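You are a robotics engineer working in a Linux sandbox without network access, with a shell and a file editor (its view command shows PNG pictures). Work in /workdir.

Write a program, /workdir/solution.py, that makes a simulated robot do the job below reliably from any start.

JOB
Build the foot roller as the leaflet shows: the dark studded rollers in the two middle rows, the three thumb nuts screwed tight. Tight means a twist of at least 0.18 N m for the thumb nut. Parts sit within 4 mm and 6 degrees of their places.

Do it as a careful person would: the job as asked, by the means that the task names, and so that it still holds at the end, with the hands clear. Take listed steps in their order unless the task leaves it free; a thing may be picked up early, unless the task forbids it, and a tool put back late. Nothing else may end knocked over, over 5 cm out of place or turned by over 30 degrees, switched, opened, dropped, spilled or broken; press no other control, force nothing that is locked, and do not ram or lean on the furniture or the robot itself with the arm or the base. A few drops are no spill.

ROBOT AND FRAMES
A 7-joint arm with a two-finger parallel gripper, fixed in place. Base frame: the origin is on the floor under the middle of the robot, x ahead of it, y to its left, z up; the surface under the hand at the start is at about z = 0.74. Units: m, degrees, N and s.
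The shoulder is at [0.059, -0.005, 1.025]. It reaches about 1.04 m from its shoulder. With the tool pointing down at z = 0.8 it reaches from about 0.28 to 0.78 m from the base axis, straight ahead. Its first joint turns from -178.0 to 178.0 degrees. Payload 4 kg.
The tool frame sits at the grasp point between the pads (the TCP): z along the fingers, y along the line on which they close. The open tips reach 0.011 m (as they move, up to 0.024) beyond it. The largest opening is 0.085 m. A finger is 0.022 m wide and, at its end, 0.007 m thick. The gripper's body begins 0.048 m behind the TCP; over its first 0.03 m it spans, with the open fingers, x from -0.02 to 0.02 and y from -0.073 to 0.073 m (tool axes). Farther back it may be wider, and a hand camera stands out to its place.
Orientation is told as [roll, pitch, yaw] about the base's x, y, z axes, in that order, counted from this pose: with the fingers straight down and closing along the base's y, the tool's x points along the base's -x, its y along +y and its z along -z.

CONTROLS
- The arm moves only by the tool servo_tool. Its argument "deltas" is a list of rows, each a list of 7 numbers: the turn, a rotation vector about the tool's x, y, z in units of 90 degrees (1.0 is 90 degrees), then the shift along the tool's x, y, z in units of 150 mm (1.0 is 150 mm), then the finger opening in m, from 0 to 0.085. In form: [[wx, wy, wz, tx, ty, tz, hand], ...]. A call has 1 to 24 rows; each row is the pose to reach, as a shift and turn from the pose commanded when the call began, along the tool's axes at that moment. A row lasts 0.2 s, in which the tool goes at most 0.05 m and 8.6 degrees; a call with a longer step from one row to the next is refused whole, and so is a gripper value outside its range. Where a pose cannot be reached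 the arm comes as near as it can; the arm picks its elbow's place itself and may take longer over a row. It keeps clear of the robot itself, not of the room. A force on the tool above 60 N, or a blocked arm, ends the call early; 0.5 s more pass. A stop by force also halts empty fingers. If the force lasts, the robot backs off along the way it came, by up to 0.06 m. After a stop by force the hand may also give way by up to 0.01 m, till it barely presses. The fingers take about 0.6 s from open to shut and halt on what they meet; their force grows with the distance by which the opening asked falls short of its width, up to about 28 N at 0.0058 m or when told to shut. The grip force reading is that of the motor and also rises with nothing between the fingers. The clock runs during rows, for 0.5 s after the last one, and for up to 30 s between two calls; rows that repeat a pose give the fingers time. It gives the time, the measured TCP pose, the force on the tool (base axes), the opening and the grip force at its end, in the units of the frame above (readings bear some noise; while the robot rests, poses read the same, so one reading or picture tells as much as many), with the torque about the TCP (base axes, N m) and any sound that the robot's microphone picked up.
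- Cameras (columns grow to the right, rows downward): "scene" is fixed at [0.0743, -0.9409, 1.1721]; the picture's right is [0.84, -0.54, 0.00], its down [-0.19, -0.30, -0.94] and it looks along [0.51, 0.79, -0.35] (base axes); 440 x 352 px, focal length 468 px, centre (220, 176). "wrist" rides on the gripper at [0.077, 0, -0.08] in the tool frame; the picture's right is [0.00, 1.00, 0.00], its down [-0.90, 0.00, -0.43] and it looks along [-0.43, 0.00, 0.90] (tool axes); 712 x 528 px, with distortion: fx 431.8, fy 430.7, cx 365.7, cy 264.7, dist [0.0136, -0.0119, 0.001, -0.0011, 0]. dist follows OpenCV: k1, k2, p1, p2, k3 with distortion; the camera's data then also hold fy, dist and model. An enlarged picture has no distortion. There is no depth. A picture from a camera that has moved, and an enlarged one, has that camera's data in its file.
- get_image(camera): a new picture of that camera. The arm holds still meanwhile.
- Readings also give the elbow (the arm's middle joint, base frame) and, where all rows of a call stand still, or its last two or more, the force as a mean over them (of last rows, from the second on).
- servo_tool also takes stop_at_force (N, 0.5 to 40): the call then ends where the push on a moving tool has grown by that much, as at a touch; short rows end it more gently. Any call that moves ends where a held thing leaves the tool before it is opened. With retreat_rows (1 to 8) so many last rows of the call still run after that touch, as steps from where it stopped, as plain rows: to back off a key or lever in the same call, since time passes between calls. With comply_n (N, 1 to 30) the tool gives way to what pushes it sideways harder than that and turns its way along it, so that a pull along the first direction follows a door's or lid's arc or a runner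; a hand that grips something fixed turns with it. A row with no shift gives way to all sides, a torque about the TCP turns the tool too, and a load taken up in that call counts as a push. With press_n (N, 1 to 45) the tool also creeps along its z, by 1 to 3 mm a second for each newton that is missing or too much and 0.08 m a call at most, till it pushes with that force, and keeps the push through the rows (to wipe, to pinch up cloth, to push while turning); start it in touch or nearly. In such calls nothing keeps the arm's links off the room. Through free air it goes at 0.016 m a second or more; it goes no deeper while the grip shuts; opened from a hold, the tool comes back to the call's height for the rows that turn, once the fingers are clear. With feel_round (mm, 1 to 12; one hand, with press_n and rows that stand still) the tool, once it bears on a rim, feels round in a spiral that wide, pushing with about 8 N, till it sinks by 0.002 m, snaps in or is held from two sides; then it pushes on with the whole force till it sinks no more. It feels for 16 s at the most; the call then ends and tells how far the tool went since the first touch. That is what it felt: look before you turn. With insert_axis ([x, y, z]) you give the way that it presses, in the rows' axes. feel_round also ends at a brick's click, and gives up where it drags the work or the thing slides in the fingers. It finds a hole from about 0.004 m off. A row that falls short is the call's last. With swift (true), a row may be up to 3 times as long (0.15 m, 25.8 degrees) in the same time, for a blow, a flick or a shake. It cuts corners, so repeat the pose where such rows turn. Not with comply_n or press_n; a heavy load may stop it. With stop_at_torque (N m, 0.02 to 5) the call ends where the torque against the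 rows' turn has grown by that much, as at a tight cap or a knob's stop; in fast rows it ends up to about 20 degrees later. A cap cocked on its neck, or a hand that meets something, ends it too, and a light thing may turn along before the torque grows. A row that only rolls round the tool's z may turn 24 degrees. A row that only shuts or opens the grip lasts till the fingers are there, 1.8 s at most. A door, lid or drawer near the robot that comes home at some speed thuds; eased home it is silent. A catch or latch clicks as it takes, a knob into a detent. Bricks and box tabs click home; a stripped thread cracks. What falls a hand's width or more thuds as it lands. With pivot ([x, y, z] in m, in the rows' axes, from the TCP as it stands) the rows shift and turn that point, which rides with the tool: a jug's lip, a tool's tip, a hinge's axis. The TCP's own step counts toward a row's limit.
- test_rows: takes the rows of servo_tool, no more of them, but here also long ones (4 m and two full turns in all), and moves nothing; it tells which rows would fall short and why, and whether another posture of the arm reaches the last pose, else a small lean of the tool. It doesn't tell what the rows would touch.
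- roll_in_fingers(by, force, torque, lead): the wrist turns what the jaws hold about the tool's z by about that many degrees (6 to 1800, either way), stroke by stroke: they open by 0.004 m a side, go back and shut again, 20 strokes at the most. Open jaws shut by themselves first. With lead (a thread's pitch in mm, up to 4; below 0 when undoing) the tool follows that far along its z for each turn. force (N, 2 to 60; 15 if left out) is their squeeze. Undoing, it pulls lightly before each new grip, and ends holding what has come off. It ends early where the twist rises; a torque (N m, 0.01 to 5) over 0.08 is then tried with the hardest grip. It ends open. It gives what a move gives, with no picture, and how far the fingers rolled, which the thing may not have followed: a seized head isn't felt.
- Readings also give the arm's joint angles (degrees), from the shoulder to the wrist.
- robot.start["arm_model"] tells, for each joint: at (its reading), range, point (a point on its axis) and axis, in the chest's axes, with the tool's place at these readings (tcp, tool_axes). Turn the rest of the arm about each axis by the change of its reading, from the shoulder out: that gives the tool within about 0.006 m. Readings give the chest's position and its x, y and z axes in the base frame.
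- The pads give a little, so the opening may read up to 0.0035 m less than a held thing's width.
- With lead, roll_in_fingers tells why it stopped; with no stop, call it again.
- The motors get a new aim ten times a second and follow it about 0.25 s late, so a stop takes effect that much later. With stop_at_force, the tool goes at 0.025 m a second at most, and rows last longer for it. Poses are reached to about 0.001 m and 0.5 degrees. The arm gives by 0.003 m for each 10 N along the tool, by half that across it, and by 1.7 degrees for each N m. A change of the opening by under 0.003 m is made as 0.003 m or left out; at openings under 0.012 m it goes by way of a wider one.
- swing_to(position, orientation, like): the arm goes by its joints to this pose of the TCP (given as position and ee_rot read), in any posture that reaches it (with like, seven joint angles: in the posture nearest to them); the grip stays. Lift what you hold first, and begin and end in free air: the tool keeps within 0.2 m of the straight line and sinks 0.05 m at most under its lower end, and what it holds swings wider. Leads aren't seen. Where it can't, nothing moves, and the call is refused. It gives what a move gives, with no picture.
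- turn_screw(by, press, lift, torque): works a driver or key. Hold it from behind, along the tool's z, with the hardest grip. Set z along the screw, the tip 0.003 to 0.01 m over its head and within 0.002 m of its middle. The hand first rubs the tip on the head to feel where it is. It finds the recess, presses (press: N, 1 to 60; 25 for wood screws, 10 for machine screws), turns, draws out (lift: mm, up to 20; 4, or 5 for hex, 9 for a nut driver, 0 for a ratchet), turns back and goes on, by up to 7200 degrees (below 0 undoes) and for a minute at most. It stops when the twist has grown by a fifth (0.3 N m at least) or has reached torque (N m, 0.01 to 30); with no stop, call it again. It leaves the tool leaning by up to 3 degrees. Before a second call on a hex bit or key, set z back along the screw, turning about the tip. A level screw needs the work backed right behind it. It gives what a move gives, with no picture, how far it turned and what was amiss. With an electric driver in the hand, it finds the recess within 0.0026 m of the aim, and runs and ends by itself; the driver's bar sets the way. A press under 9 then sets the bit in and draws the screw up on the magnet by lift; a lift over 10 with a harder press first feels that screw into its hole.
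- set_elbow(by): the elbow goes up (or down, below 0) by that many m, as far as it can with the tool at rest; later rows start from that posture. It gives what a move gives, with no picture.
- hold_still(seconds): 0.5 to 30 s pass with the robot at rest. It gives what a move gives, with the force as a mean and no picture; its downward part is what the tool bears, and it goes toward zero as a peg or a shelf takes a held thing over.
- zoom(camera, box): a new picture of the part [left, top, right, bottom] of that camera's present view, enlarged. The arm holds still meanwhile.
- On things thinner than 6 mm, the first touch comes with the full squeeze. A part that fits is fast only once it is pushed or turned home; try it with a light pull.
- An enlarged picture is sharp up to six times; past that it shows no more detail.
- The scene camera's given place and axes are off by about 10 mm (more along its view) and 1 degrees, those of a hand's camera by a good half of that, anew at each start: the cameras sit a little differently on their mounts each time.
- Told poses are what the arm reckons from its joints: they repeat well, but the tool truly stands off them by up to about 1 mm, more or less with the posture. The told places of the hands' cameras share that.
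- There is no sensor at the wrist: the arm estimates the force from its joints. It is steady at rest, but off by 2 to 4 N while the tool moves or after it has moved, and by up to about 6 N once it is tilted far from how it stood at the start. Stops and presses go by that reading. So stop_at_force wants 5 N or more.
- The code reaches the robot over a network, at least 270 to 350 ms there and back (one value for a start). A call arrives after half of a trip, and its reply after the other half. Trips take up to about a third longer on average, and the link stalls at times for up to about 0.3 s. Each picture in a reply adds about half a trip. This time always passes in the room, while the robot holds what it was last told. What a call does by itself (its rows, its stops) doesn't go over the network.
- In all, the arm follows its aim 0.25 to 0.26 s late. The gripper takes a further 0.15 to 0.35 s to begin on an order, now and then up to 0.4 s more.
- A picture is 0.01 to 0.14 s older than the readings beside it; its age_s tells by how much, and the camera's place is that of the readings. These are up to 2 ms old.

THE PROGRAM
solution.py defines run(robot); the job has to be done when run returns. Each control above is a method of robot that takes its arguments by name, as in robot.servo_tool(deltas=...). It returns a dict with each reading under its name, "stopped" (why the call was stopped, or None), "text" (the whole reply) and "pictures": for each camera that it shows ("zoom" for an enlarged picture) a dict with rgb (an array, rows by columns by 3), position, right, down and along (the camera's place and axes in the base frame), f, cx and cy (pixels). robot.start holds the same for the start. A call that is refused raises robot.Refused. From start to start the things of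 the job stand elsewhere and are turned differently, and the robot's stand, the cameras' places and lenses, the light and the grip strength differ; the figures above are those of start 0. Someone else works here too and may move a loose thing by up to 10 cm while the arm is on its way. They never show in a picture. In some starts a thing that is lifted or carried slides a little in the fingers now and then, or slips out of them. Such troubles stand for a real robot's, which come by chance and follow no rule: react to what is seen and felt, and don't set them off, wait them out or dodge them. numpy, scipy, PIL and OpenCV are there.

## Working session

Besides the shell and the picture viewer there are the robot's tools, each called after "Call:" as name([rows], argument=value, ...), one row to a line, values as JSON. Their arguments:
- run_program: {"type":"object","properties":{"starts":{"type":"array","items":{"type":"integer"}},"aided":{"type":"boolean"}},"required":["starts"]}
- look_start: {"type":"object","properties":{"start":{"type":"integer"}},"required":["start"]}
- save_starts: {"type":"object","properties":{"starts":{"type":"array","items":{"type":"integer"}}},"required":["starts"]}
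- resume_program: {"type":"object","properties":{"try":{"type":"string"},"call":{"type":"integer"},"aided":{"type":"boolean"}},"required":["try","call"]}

Start 0 reads:
time_s: 0.0
position: [0.5103, 0.1432, 1.0237]
ee_rot: [0.0, -0.1, -0.1]
force: [0.0, 0.0, 0.0]
torque: [0.0, 0.0, 0.0]
gripper_width: 0.0851
gripper_force: 0.0
joint angles: [-9.7, 30.1, -45.3, 79.7, 21.3, 78.9, 144.2]
elbow: [0.2631, -0.0421, 1.3909]
chest position: [0.0, -0.0001, 1.0249]
chest axes: [[1.0, -0.0004, 0.0], [0.0004, 1.0, 0.0], [0.0, 0.0, 1.0]]
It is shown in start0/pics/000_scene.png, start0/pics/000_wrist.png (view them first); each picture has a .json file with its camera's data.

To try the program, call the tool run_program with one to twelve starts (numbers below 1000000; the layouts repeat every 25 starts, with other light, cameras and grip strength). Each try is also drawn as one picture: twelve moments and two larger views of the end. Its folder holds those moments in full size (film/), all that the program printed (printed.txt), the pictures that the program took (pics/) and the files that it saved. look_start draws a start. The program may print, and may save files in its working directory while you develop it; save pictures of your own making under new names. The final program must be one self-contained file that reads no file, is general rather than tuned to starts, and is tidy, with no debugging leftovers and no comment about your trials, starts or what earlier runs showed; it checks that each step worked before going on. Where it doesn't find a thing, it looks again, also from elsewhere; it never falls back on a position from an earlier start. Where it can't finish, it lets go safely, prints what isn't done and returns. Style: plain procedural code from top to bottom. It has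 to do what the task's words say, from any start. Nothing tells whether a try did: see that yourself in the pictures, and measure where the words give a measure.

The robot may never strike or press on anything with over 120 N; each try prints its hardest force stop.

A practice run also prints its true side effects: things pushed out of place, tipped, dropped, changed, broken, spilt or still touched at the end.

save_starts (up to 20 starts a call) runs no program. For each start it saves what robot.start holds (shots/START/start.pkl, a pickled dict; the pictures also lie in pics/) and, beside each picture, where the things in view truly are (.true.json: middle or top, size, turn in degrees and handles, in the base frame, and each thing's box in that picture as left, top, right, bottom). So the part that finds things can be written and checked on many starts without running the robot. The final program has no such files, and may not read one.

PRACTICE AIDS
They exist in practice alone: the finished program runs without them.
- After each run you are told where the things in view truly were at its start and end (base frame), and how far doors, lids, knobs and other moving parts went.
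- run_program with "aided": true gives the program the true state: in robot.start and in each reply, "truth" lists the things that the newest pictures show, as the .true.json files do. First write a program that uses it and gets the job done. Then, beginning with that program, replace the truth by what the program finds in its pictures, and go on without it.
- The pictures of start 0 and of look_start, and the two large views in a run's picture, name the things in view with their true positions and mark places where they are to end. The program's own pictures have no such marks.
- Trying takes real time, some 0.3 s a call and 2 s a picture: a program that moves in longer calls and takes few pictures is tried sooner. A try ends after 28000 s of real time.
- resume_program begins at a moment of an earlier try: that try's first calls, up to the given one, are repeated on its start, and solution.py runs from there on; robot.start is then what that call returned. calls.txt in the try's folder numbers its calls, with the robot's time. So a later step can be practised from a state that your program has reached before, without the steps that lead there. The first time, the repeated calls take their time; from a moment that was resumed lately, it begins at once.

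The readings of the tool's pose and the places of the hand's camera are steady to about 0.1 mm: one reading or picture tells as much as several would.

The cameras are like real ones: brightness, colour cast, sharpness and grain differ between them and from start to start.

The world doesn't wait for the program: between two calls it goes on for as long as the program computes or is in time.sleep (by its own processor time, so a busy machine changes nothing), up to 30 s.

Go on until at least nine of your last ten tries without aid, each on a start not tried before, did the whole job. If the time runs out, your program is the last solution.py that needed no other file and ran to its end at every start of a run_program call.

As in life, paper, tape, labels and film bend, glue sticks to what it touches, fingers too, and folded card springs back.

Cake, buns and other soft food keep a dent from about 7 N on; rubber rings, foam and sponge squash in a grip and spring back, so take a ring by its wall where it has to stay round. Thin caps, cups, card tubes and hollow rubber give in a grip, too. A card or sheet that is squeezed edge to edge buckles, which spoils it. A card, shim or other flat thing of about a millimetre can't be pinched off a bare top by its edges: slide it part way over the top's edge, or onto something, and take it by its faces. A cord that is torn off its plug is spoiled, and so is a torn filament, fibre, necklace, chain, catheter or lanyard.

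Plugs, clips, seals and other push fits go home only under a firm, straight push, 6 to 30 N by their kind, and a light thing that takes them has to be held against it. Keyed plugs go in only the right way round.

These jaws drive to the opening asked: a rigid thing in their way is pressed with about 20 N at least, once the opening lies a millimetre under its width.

```bash
cd /workdir; ls -laR . | head -50; cat start0/pics/*.json; nproc; free -g; python3 -V
```

```text
.:
total 16
drwxr-xr-x  4 agent agent 4096 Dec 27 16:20 .
drwxr-xr-x 22 root  root  4096 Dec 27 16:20 ..
drwxr-xr-x  2 agent agent 4096 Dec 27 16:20 pics
drwxr-xr-x  3 agent agent 4096 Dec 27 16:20 start0

./pics:
total 8
drwxr-xr-x 2 agent agent 4096 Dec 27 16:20 .
drwxr-xr-x 4 agent agent 4096 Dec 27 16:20 ..

./start0:
total 12
drwxr-xr-x 3 agent agent 4096 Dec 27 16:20 .
drwxr-xr-x 4 agent agent 4096 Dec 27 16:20 ..
drwxr-xr-x 2 agent agent 4096 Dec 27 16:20 pics

./start0/pics:
total 700
drwxr-xr-x 2 agent agent   4096 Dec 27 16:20 .
drwxr-xr-x 3 agent agent   4096 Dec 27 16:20 ..
-rw-r--r-- 1 agent agent    198 Jan  1  1970 000_scene.json
-rw-r--r-- 1 agent agent 287415 Jan  1  1970 000_scene.png
-rw-r--r-- 1 agent agent    275 Jan  1  1970 000_wrist.json
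-rw-r--r-- 1 agent agent 407247 Jan  1  1970 000_wrist.png
{"position": [0.0743, -0.9409, 1.1721], "right": [0.8406, -0.5416, 0.0], "down": [-0.1914, -0.297, -0.9355], "along": [0.5067, 0.7864, -0.3533], "f": 468.4, "cx": 220.0, "cy": 176.0, "age_s": 0.103}{"position": [0.4339, 0.1436, 1.1039], "right": [0.0005, 1.0, -0.0004], "down": [0.9023, -0.0003, 0.4312], "along": [0.4312, -0.0005, -0.9023], "f": 431.8, "cx": 365.7, "cy": 264.7, "fy": 430.7, "dist": [0.0136, -0.0119, 0.001, -0.0011, 0], "model": "radial", "age_s": 0.017}2
               total        used        free      shared  buff/cache   available
Mem:               3           0           3           0           0           3
Swap:              0           0           0
Python 3.13.15
```

View /workdir/start0/pics/000_scene.png

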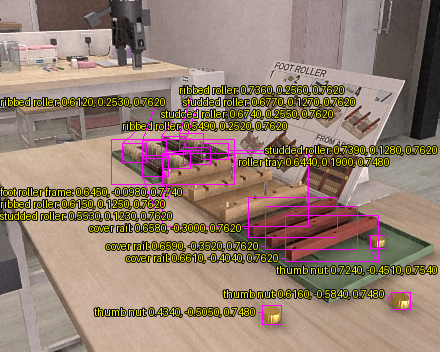

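View /workdir/start0/pics/000_wrist.png

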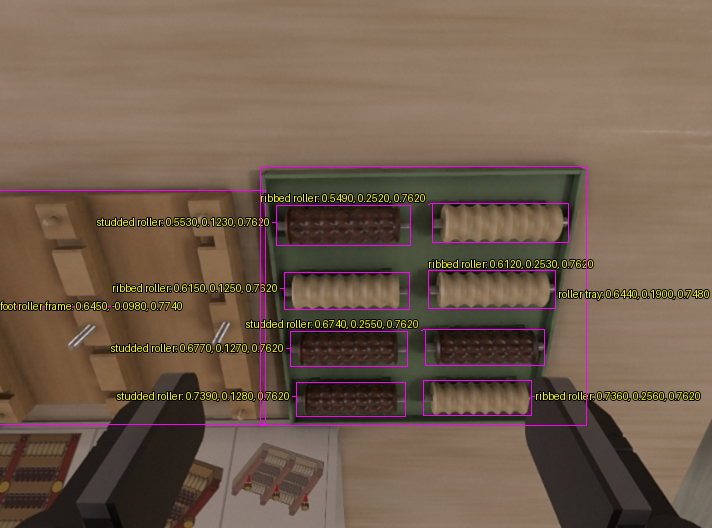

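Call:
save_starts(starts=[0,1,2,3,4,5,6,7,8,9,10,11])

```text
shots/0: start.pkl, pics/000_scene.true.json, pics/000_wrist.true.json
shots/1: start.pkl, pics/000_scene.true.json, pics/000_wrist.true.json
shots/2: start.pkl, pics/000_scene.true.json, pics/000_wrist.true.json
shots/3: start.pkl, pics/000_scene.true.json, pics/000_wrist.true.json
shots/4: start.pkl, pics/000_scene.true.json, pics/000_wrist.true.json
shots/5: start.pkl, pics/000_scene.true.json, pics/000_wrist.true.json
shots/6: start.pkl, pics/000_scene.true.json, pics/000_wrist.true.json
shots/7: start.pkl, pics/000_scene.true.json, pics/000_wrist.true.json
shots/8: start.pkl, pics/000_scene.true.json, pics/000_wrist.true.json
shots/9: start.pkl, pics/000_scene.true.json, pics/000_wrist.true.json
shots/10: start.pkl, pics/000_scene.true.json, pics/000_wrist.true.json
shots/11: start.pkl, pics/000_scene.true.json, pics/000_wrist.true.json
```

Call:
look_start(start=1)

```text
time_s: 0.0
position: [0.4521, 0.0838, 1.0845]
ee_rot: [0.0, 0.0, -0.1]
force: [0.0, 0.0, 0.0]
torque: [0.0, 0.0, 0.0]
gripper_width: 0.0853
gripper_force: 0.1
joint angles: [-32.3, 23.9, -66.6, 84.0, 21.9, 86.3, 146.1]
elbow: [0.195, -0.0958, 1.4121]
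chest position: [0.0001, 0.0001, 1.025]
chest axes: [[1.0, -0.0004, 0.0], [0.0004, 1.0, 0.0], [0.0, 0.0, 1.0]]
pictures: runs/002_start1/pics/000_scene.png, runs/002_start1/pics/000_wrist.png
```

```bash
cd /workdir; cat shots/0/pics/000_scene.true.json; echo; cat shots/0/pics/000_wrist.true.json; echo; python3 -c "
import pickle
d=pickle.load(open('shots/0/start.pkl','rb'))
for k,v in d.items():
    if k=='pictures':
        for c,p in v.items(): print(c,{kk:(vv.shape if kk=='rgb' else vv) for kk,vv in p.items()})
    else: print(k,v)
"
```

```text
{"time_s": 0.0, "things": [{"name": "foot roller frame", "centre": [0.645, -0.098, 0.774], "size": [0.261, 0.224, 0.069], "yaw": -88.0, "tilt": 0, "foot_top_z": [0.74, 0.809], "box": [162, 153, 308, 226]}, {"name": "ribbed roller", "centre": [0.549, 0.252, 0.762], "size": [0.11, 0.031, 0.031], "yaw": -89.0, "tilt": 0, "foot_top_z": [0.746, 0.777], "box": [122, 143, 146, 162]}, {"name": "ribbed roller", "centre": [0.615, 0.125, 0.762], "size": [0.11, 0.031, 0.031], "yaw": -88.0, "tilt": 0, "foot_top_z": [0.746, 0.777], "box": [163, 151, 190, 168]}, {"name": "studded roller", "centre": [0.553, 0.123, 0.762], "size": [0.11, 0.031, 0.031], "yaw": -88.0, "tilt": 0, "foot_top_z": [0.746, 0.777], "box": [142, 155, 168, 176]}, {"name": "studded roller", "centre": [0.674, 0.255, 0.762], "size": [0.11, 0.031, 0.031], "yaw": -88.0, "tilt": 0, "foot_top_z": [0.746, 0.777], "box": [161, 136, 185, 154]}, {"name": "studded roller", "centre": [0.677, 0.127, 0.762], "size": [0.11, 0.031, 0.031], "yaw": -88.0, "tilt": 0, "foot_top_z": [0.746, 0.777], "box": [183, 147, 210, 164]}, {"name": "studded roller", "centre": [0.739, 0.128, 0.762], "size": [0.11, 0.031, 0.031], "yaw": -88.0, "tilt": 0, "foot_top_z": [0.746, 0.777], "box": [201, 143, 228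, 159]}, {"name": "ribbed roller", "centre": [0.612, 0.253, 0.762], "size": [0.11, 0.031, 0.031], "yaw": -88.0, "tilt": 0, "foot_top_z": [0.746, 0.777], "box": [142, 140, 166, 158]}, {"name": "ribbed roller", "centre": [0.736, 0.256, 0.762], "size": [0.11, 0.031, 0.031], "yaw": -88.0, "tilt": 0, "foot_top_z": [0.746, 0.777], "box": [179, 133, 203, 150]}, {"name": "cover rail", "centre": [0.658, -0.3, 0.762], "size": [0.018, 0.224, 0.02], "yaw": -88.0, "tilt": 0, "foot_top_z": [0.752, 0.772], "box": [248, 197, 337, 237]}, {"name": "cover rail", "centre": [0.659, -0.352, 0.762], "size": [0.018, 0.224, 0.02], "yaw": -88.0, "tilt": 0, "foot_top_z": [0.752, 0.772], "box": [265, 206, 357, 249]}, {"name": "cover rail", "centre": [0.661, -0.404, 0.762], "size": [0.018, 0.224, 0.02], "yaw": -88.0, "tilt": 0, "foot_top_z": [0.752, 0.772], "box": [285, 215, 378, 261]}, {"name": "thumb nut", "centre": [0.434, -0.505, 0.748], "size": [0.026, 0.026, 0.017], "yaw": 40.0, "tilt": 0, "foot_top_z": [0.74, 0.757], "box": [262, 305, 281, 324]}, {"name": "thumb nut", "centre": [0.616, -0.584, 0.748], "size": [0.026, 0.026, 0.017], "yaw": 17.0, "tilt": 0, "foot_top_z": [0.74, 0.757], "box": [391, 292, 410, 309]}, {"name": "thumb nut", "centre": [0.724, -0.451, 0.754], "size": [0.026, 0.026, 0.017], "yaw": -155.0, "tilt": 0, "foot_top_z": [0.746, 0.763], "box": [370, 235, 385, 248]}, {"name": "roller tray", "centre": [0.644, 0.19, 0.748], "size": [0.26, 0.27, 0.016], "yaw": -88.0, "tilt": 0, "foot_top_z": [0.74, 0.756], "box": [111, 139, 234, 184]}]}
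{"time_s": 0.0, "things": [{"name": "foot roller frame", "centre": [0.645, -0.098, 0.774], "size": [0.261, 0.224, 0.069], "yaw": -88.0, "tilt": 0, "foot_top_z": [0.74, 0.809], "box": [-4, 190, 265, 424]}, {"name": "ribbed roller", "centre": [0.549, 0.252, 0.762], "size": [0.11, 0.031, 0.031], "yaw": -89.0, "tilt": 0, "foot_top_z": [0.746, 0.777], "box": [432, 203, 568, 242]}, {"name": "ribbed roller", "centre": [0.615, 0.125, 0.762], "size": [0.11, 0.031, 0.031], "yaw": -88.0, "tilt": 0, "foot_top_z": [0.746, 0.777], "box": [284, 272, 409, 309]}, {"name": "studded roller", "centre": [0.553, 0.123, 0.762], "size": [0.11, 0.031, 0.031], "yaw": -88.0, "tilt": 0, "foot_top_z": [0.746, 0.777], "box": [276, 205, 410, 245]}, {"name": "studded roller", "centre": [0.674, 0.255, 0.762], "size": [0.11, 0.031, 0.031], "yaw": -88.0, "tilt": 0, "foot_top_z": [0.746, 0.777], "box": [425, 329, 544, 365]}, {"name": "studded roller", "centre": [0.677, 0.127, 0.762], "size": [0.11, 0.031, 0.031], "yaw": -88.0, "tilt": 0, "foot_top_z": [0.746, 0.777], "box": [290, 331, 407, 366]}, {"name": "studded roller", "centre": [0.739, 0.128, 0.762], "size": [0.11, 0.031, 0.031], "yaw": -88.0, "tilt": 0, "foot_top_z": [0.746, 0.777], "box": [296, 382, 405, 416]}, {"name": "ribbed roller", "centre": [0.612, 0.253, 0.762], "size": [0.11, 0.031, 0.031], "yaw": -88.0, "tilt": 0, "foot_top_z": [0.746, 0.777], "box": [428, 270, 555, 308]}, {"name": "ribbed roller", "centre": [0.736, 0.256, 0.762], "size": [0.11, 0.031, 0.031], "yaw": -88.0, "tilt": 0, "foot_top_z": [0.746, 0.777], "box": [423, 380, 531, 415]}, {"name": "cover rail", "centre": [0.658, -0.3, 0.762], "size": [0.018, 0.224, 0.02], "yaw": -88.0, "tilt": 0, "foot_top_z": [0.752, 0.772]}, {"name": "cover rail", "centre": [0.659, -0.352, 0.762], "size":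 [0.018, 0.224, 0.02], "yaw": -88.0, "tilt": 0, "foot_top_z": [0.752, 0.772]}, {"name": "cover rail", "centre": [0.661, -0.404, 0.762], "size": [0.018, 0.224, 0.02], "yaw": -88.0, "tilt": 0, "foot_top_z": [0.752, 0.772]}, {"name": "thumb nut", "centre": [0.434, -0.505, 0.748], "size": [0.026, 0.026, 0.017], "yaw": 40.0, "tilt": 0, "foot_top_z": [0.74, 0.757]}, {"name": "thumb nut", "centre": [0.616, -0.584, 0.748], "size": [0.026, 0.026, 0.017], "yaw": 17.0, "tilt": 0, "foot_top_z": [0.74, 0.757]}, {"name": "thumb nut", "centre": [0.724, -0.451, 0.754], "size": [0.026, 0.026, 0.017], "yaw": -155.0, "tilt": 0, "foot_top_z": [0.746, 0.763]}, {"name": "roller tray", "centre": [0.644, 0.19, 0.748], "size": [0.26, 0.27, 0.016], "yaw": -88.0, "tilt": 0, "foot_top_z": [0.74, 0.756], "box": [260, 166, 586, 425]}]}
stopped None
text time_s: 0.0
position: [0.5103, 0.1432, 1.0237]
ee_rot: [0.0, -0.1, -0.1]
force: [0.0, 0.0, 0.0]
torque: [0.0, 0.0, 0.0]
gripper_width: 0.0851
gripper_force: 0.0
joint angles: [-9.7, 30.1, -45.3, 79.7, 21.3, 78.9, 144.2]
elbow: [0.2631, -0.0421, 1.3909]
chest position: [0.0, -0.0001, 1.0249]
chest axes: [[1.0, -0.0004, 0.0], [0.0004, 1.0, 0.0], [0.0, 0.0, 1.0]]
time_s 0.0
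position [0.5103, 0.1432, 1.0237]
ee_rot [0.0, -0.1, -0.1]
force [0.0, 0.0, 0.0]
torque [0.0, 0.0, 0.0]
gripper_width 0.0851
gripper_force 0.0
joint angles [-9.7, 30.1, -45.3, 79.7, 21.3, 78.9, 144.2]
elbow [0.2631, -0.0421, 1.3909]
chest position [0.0, -0.0001, 1.0249]
chest axes [[1.0, -0.0004, 0.0], [0.0004, 1.0, 0.0], [0.0, 0.0, 1.0]]
scene {'position': array([ 0.0743, -0.9409,  1.1721]), 'right': array([ 0.8406, -0.5416,  0.    ]), 'down': array([-0.1914, -0.297 , -0.9355]), 'along': array([ 0.5067,  0.7864, -0.3533]), 'f': 468.4, 'cx': 220.0, 'cy': 176.0, 'age_s': 0.103, 'rgb': (352, 440, 3)}
wrist {'position': array([0.4339, 0.1436, 1.1039]), 'right': array([ 5.e-04,  1.e+00, -4.e-04]), 'down': array([ 9.023e-01, -3.000e-04,  4.312e-01]), 'along': array([ 4.312e-01, -5.000e-04, -9.023e-01]), 'f': 431.8, 'cx': 365.7, 'cy': 264.7, 'fy': 430.7, 'dist': array([ 0.0136, -0.0119,  0.001 , -0.0011,  0.    ]), 'model': 'radial', 'age_s': 0.017, 'rgb': (528, 712, 3)}
arm_model {'at': [-9.73, 30.06, -45.29, 79.69, 21.3, 78.89, 144.24], 'range': [[-175.0, 175.0], [-126.0, 126.0], [-175.0, 175.0], [2.0, 145.0], [-175.0, 175.0], [-117.0, 117.0], [-175.0, 175.0]], 'point': [[0.06, 0.0, -0.1284], [0.0591, -0.0053, 0.0], [0.1619, -0.0294, 0.1821], [0.2627, -0.0421, 0.3664], [0.4257, 0.0823, 0.3287], [0.51, 0.1432, 0.3084], [0.51, 0.1433, 0.1409]], 'axis': [[0.0, 0.0, 1.0], [0.169, 0.9856, 0.0], [-0.4938, 0.0847, -0.8655], [-0.4873, 0.7973, 0.356], [-0.797, -0.5728, 0.1918], [-0.5837, 0.812, -0.0004], [-0.0009, -0.0001, 1.0]], 'slides': [False, False, False, False, False, False, False], 'tcp': [0.5102, 0.1433, -0.0011], 'tool_axes': [[-1.0, 0.001, -0.0009], [0.001, 1.0, 0.0001], [0.0009, 0.0001, -1.0]]}
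```

```bash
cd /workdir; mkdir -p tmp; python3 -c "
import cv2,numpy as np
ims=[cv2.imread(f'shots/{i}/pics/000_scene.png') for i in range(12)]
print([i.shape for i in ims])
ims=[cv2.resize(i,(440,352)) for i in ims]
m=np.vstack([np.hstack(ims[i*4:i*4+4]) for i in range(3)])
cv2.imwrite('tmp/scenes.png',m)
ims=[cv2.imread(f'shots/{i}/pics/000_wrist.png') for i in range(12)]
print([i.shape for i in ims])
ims=[cv2.resize(i,(475,352)) for i in ims]
m=np.vstack([np.hstack(ims[i*4:i*4+4]) for i in range(3)])
cv2.imwrite('tmp/wrists.png',m)
"
```

```text
[(352, 440, 3), (352, 440, 3), (352, 440, 3), (352, 440, 3), (352, 440, 3), (352, 440, 3), (352, 440, 3), (352, 440, 3), (352, 440, 3), (352, 440, 3), (352, 440, 3), (352, 440, 3)]
[(528, 712, 3), (528, 712, 3), (528, 712, 3), (528, 712, 3), (528, 712, 3), (528, 712, 3), (528, 712, 3), (528, 712, 3), (528, 712, 3), (528, 712, 3), (528, 712, 3), (528, 712, 3)]
```

View /workdir/tmp/scenes.png

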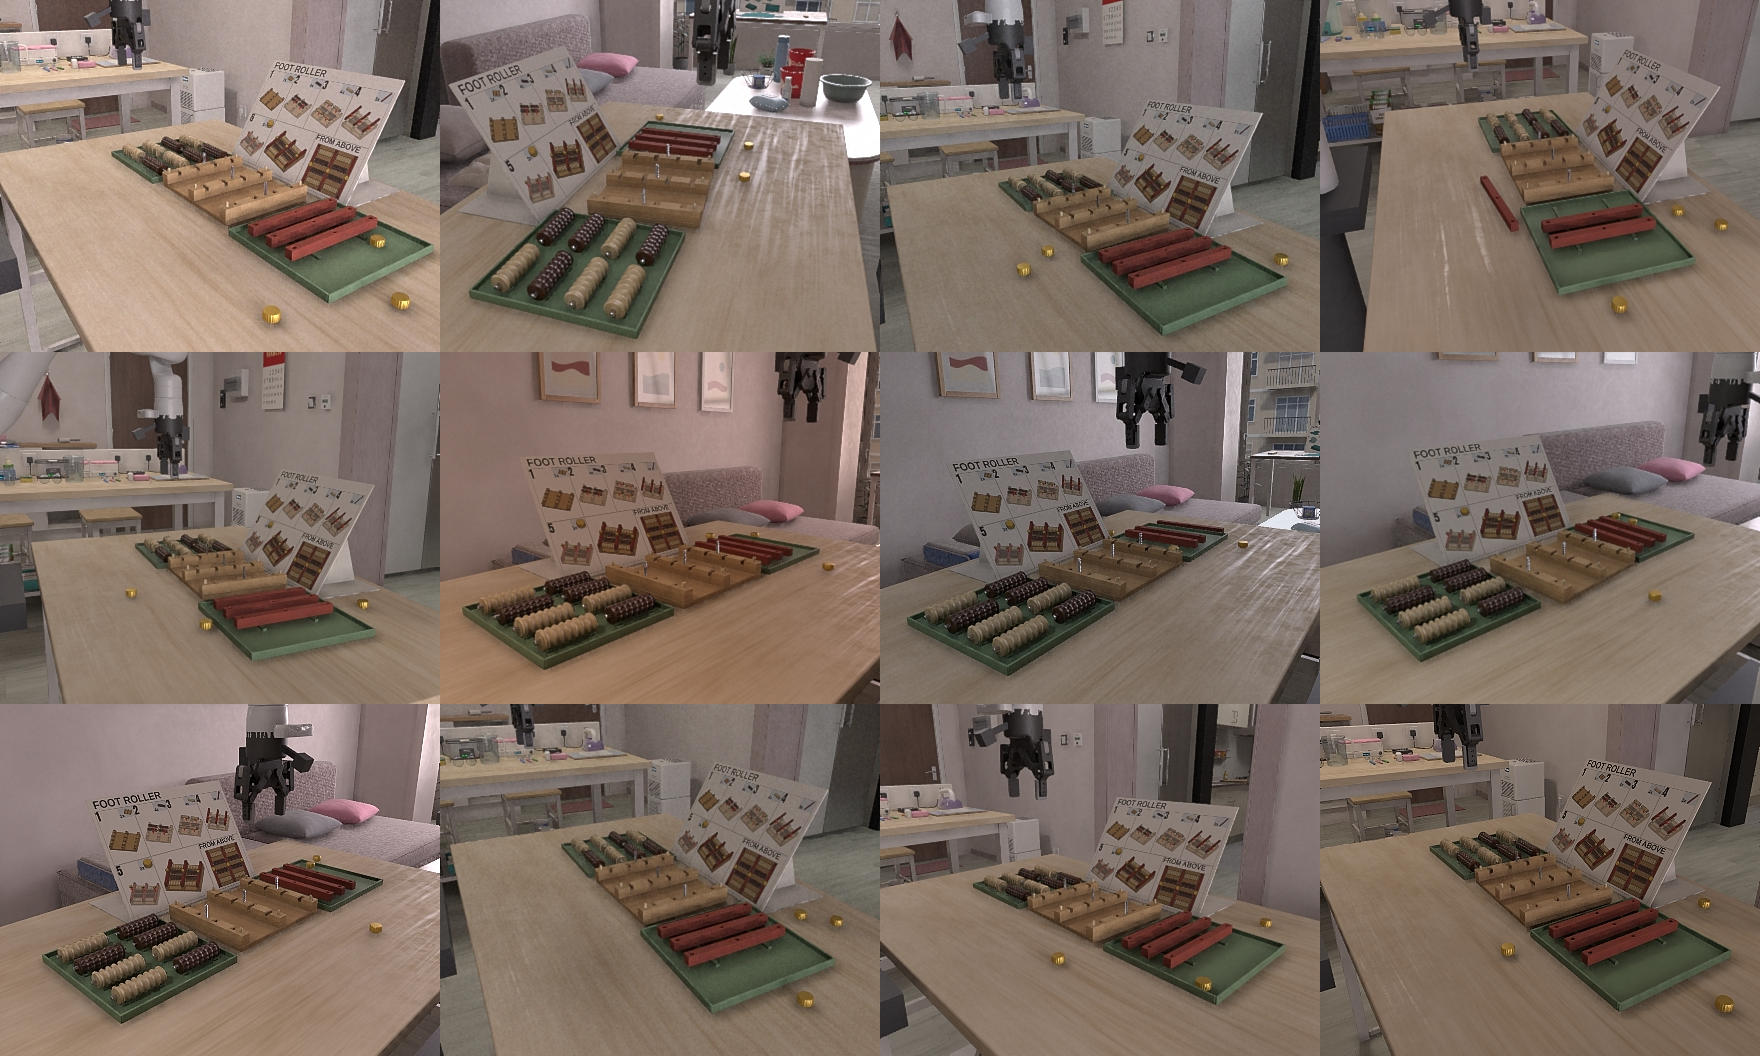

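View /workdir/tmp/wrists.png

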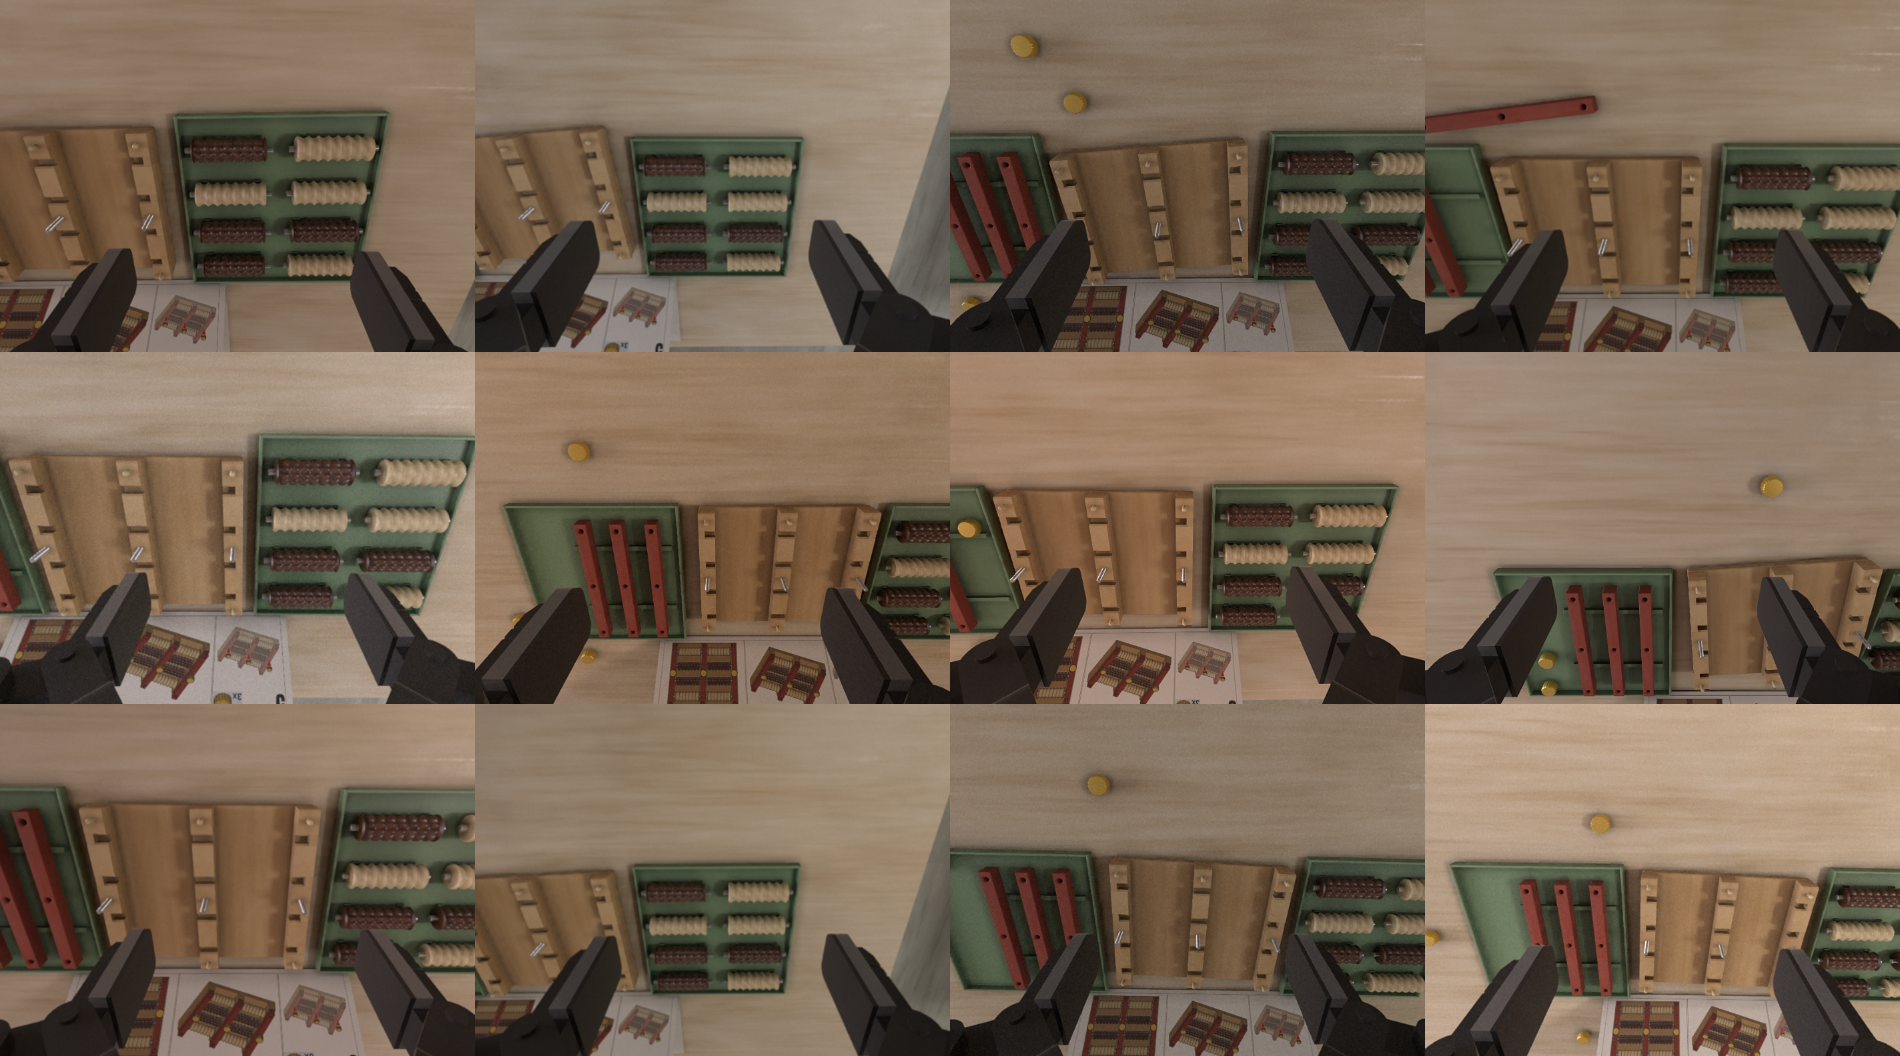

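Call:
save_starts(starts=[12,13,14,15,16,17,18,19,20,21,22,23,24])

```text
shots/12: start.pkl, pics/000_scene.true.json, pics/000_wrist.true.json
shots/13: start.pkl, pics/000_scene.true.json, pics/000_wrist.true.json
shots/14: start.pkl, pics/000_scene.true.json, pics/000_wrist.true.json
shots/15: start.pkl, pics/000_scene.true.json, pics/000_wrist.true.json
shots/16: start.pkl, pics/000_scene.true.json, pics/000_wrist.true.json
shots/17: start.pkl, pics/000_scene.true.json, pics/000_wrist.true.json
shots/18: start.pkl, pics/000_scene.true.json, pics/000_wrist.true.json
shots/19: start.pkl, pics/000_scene.true.json, pics/000_wrist.true.json
shots/20: start.pkl, pics/000_scene.true.json, pics/000_wrist.true.json
shots/21: start.pkl, pics/000_scene.true.json, pics/000_wrist.true.json
shots/22: start.pkl, pics/000_scene.true.json, pics/000_wrist.true.json
shots/23: start.pkl, pics/000_scene.true.json, pics/000_wrist.true.json
shots/24: start.pkl, pics/000_scene.true.json, pics/000_wrist.true.json
```

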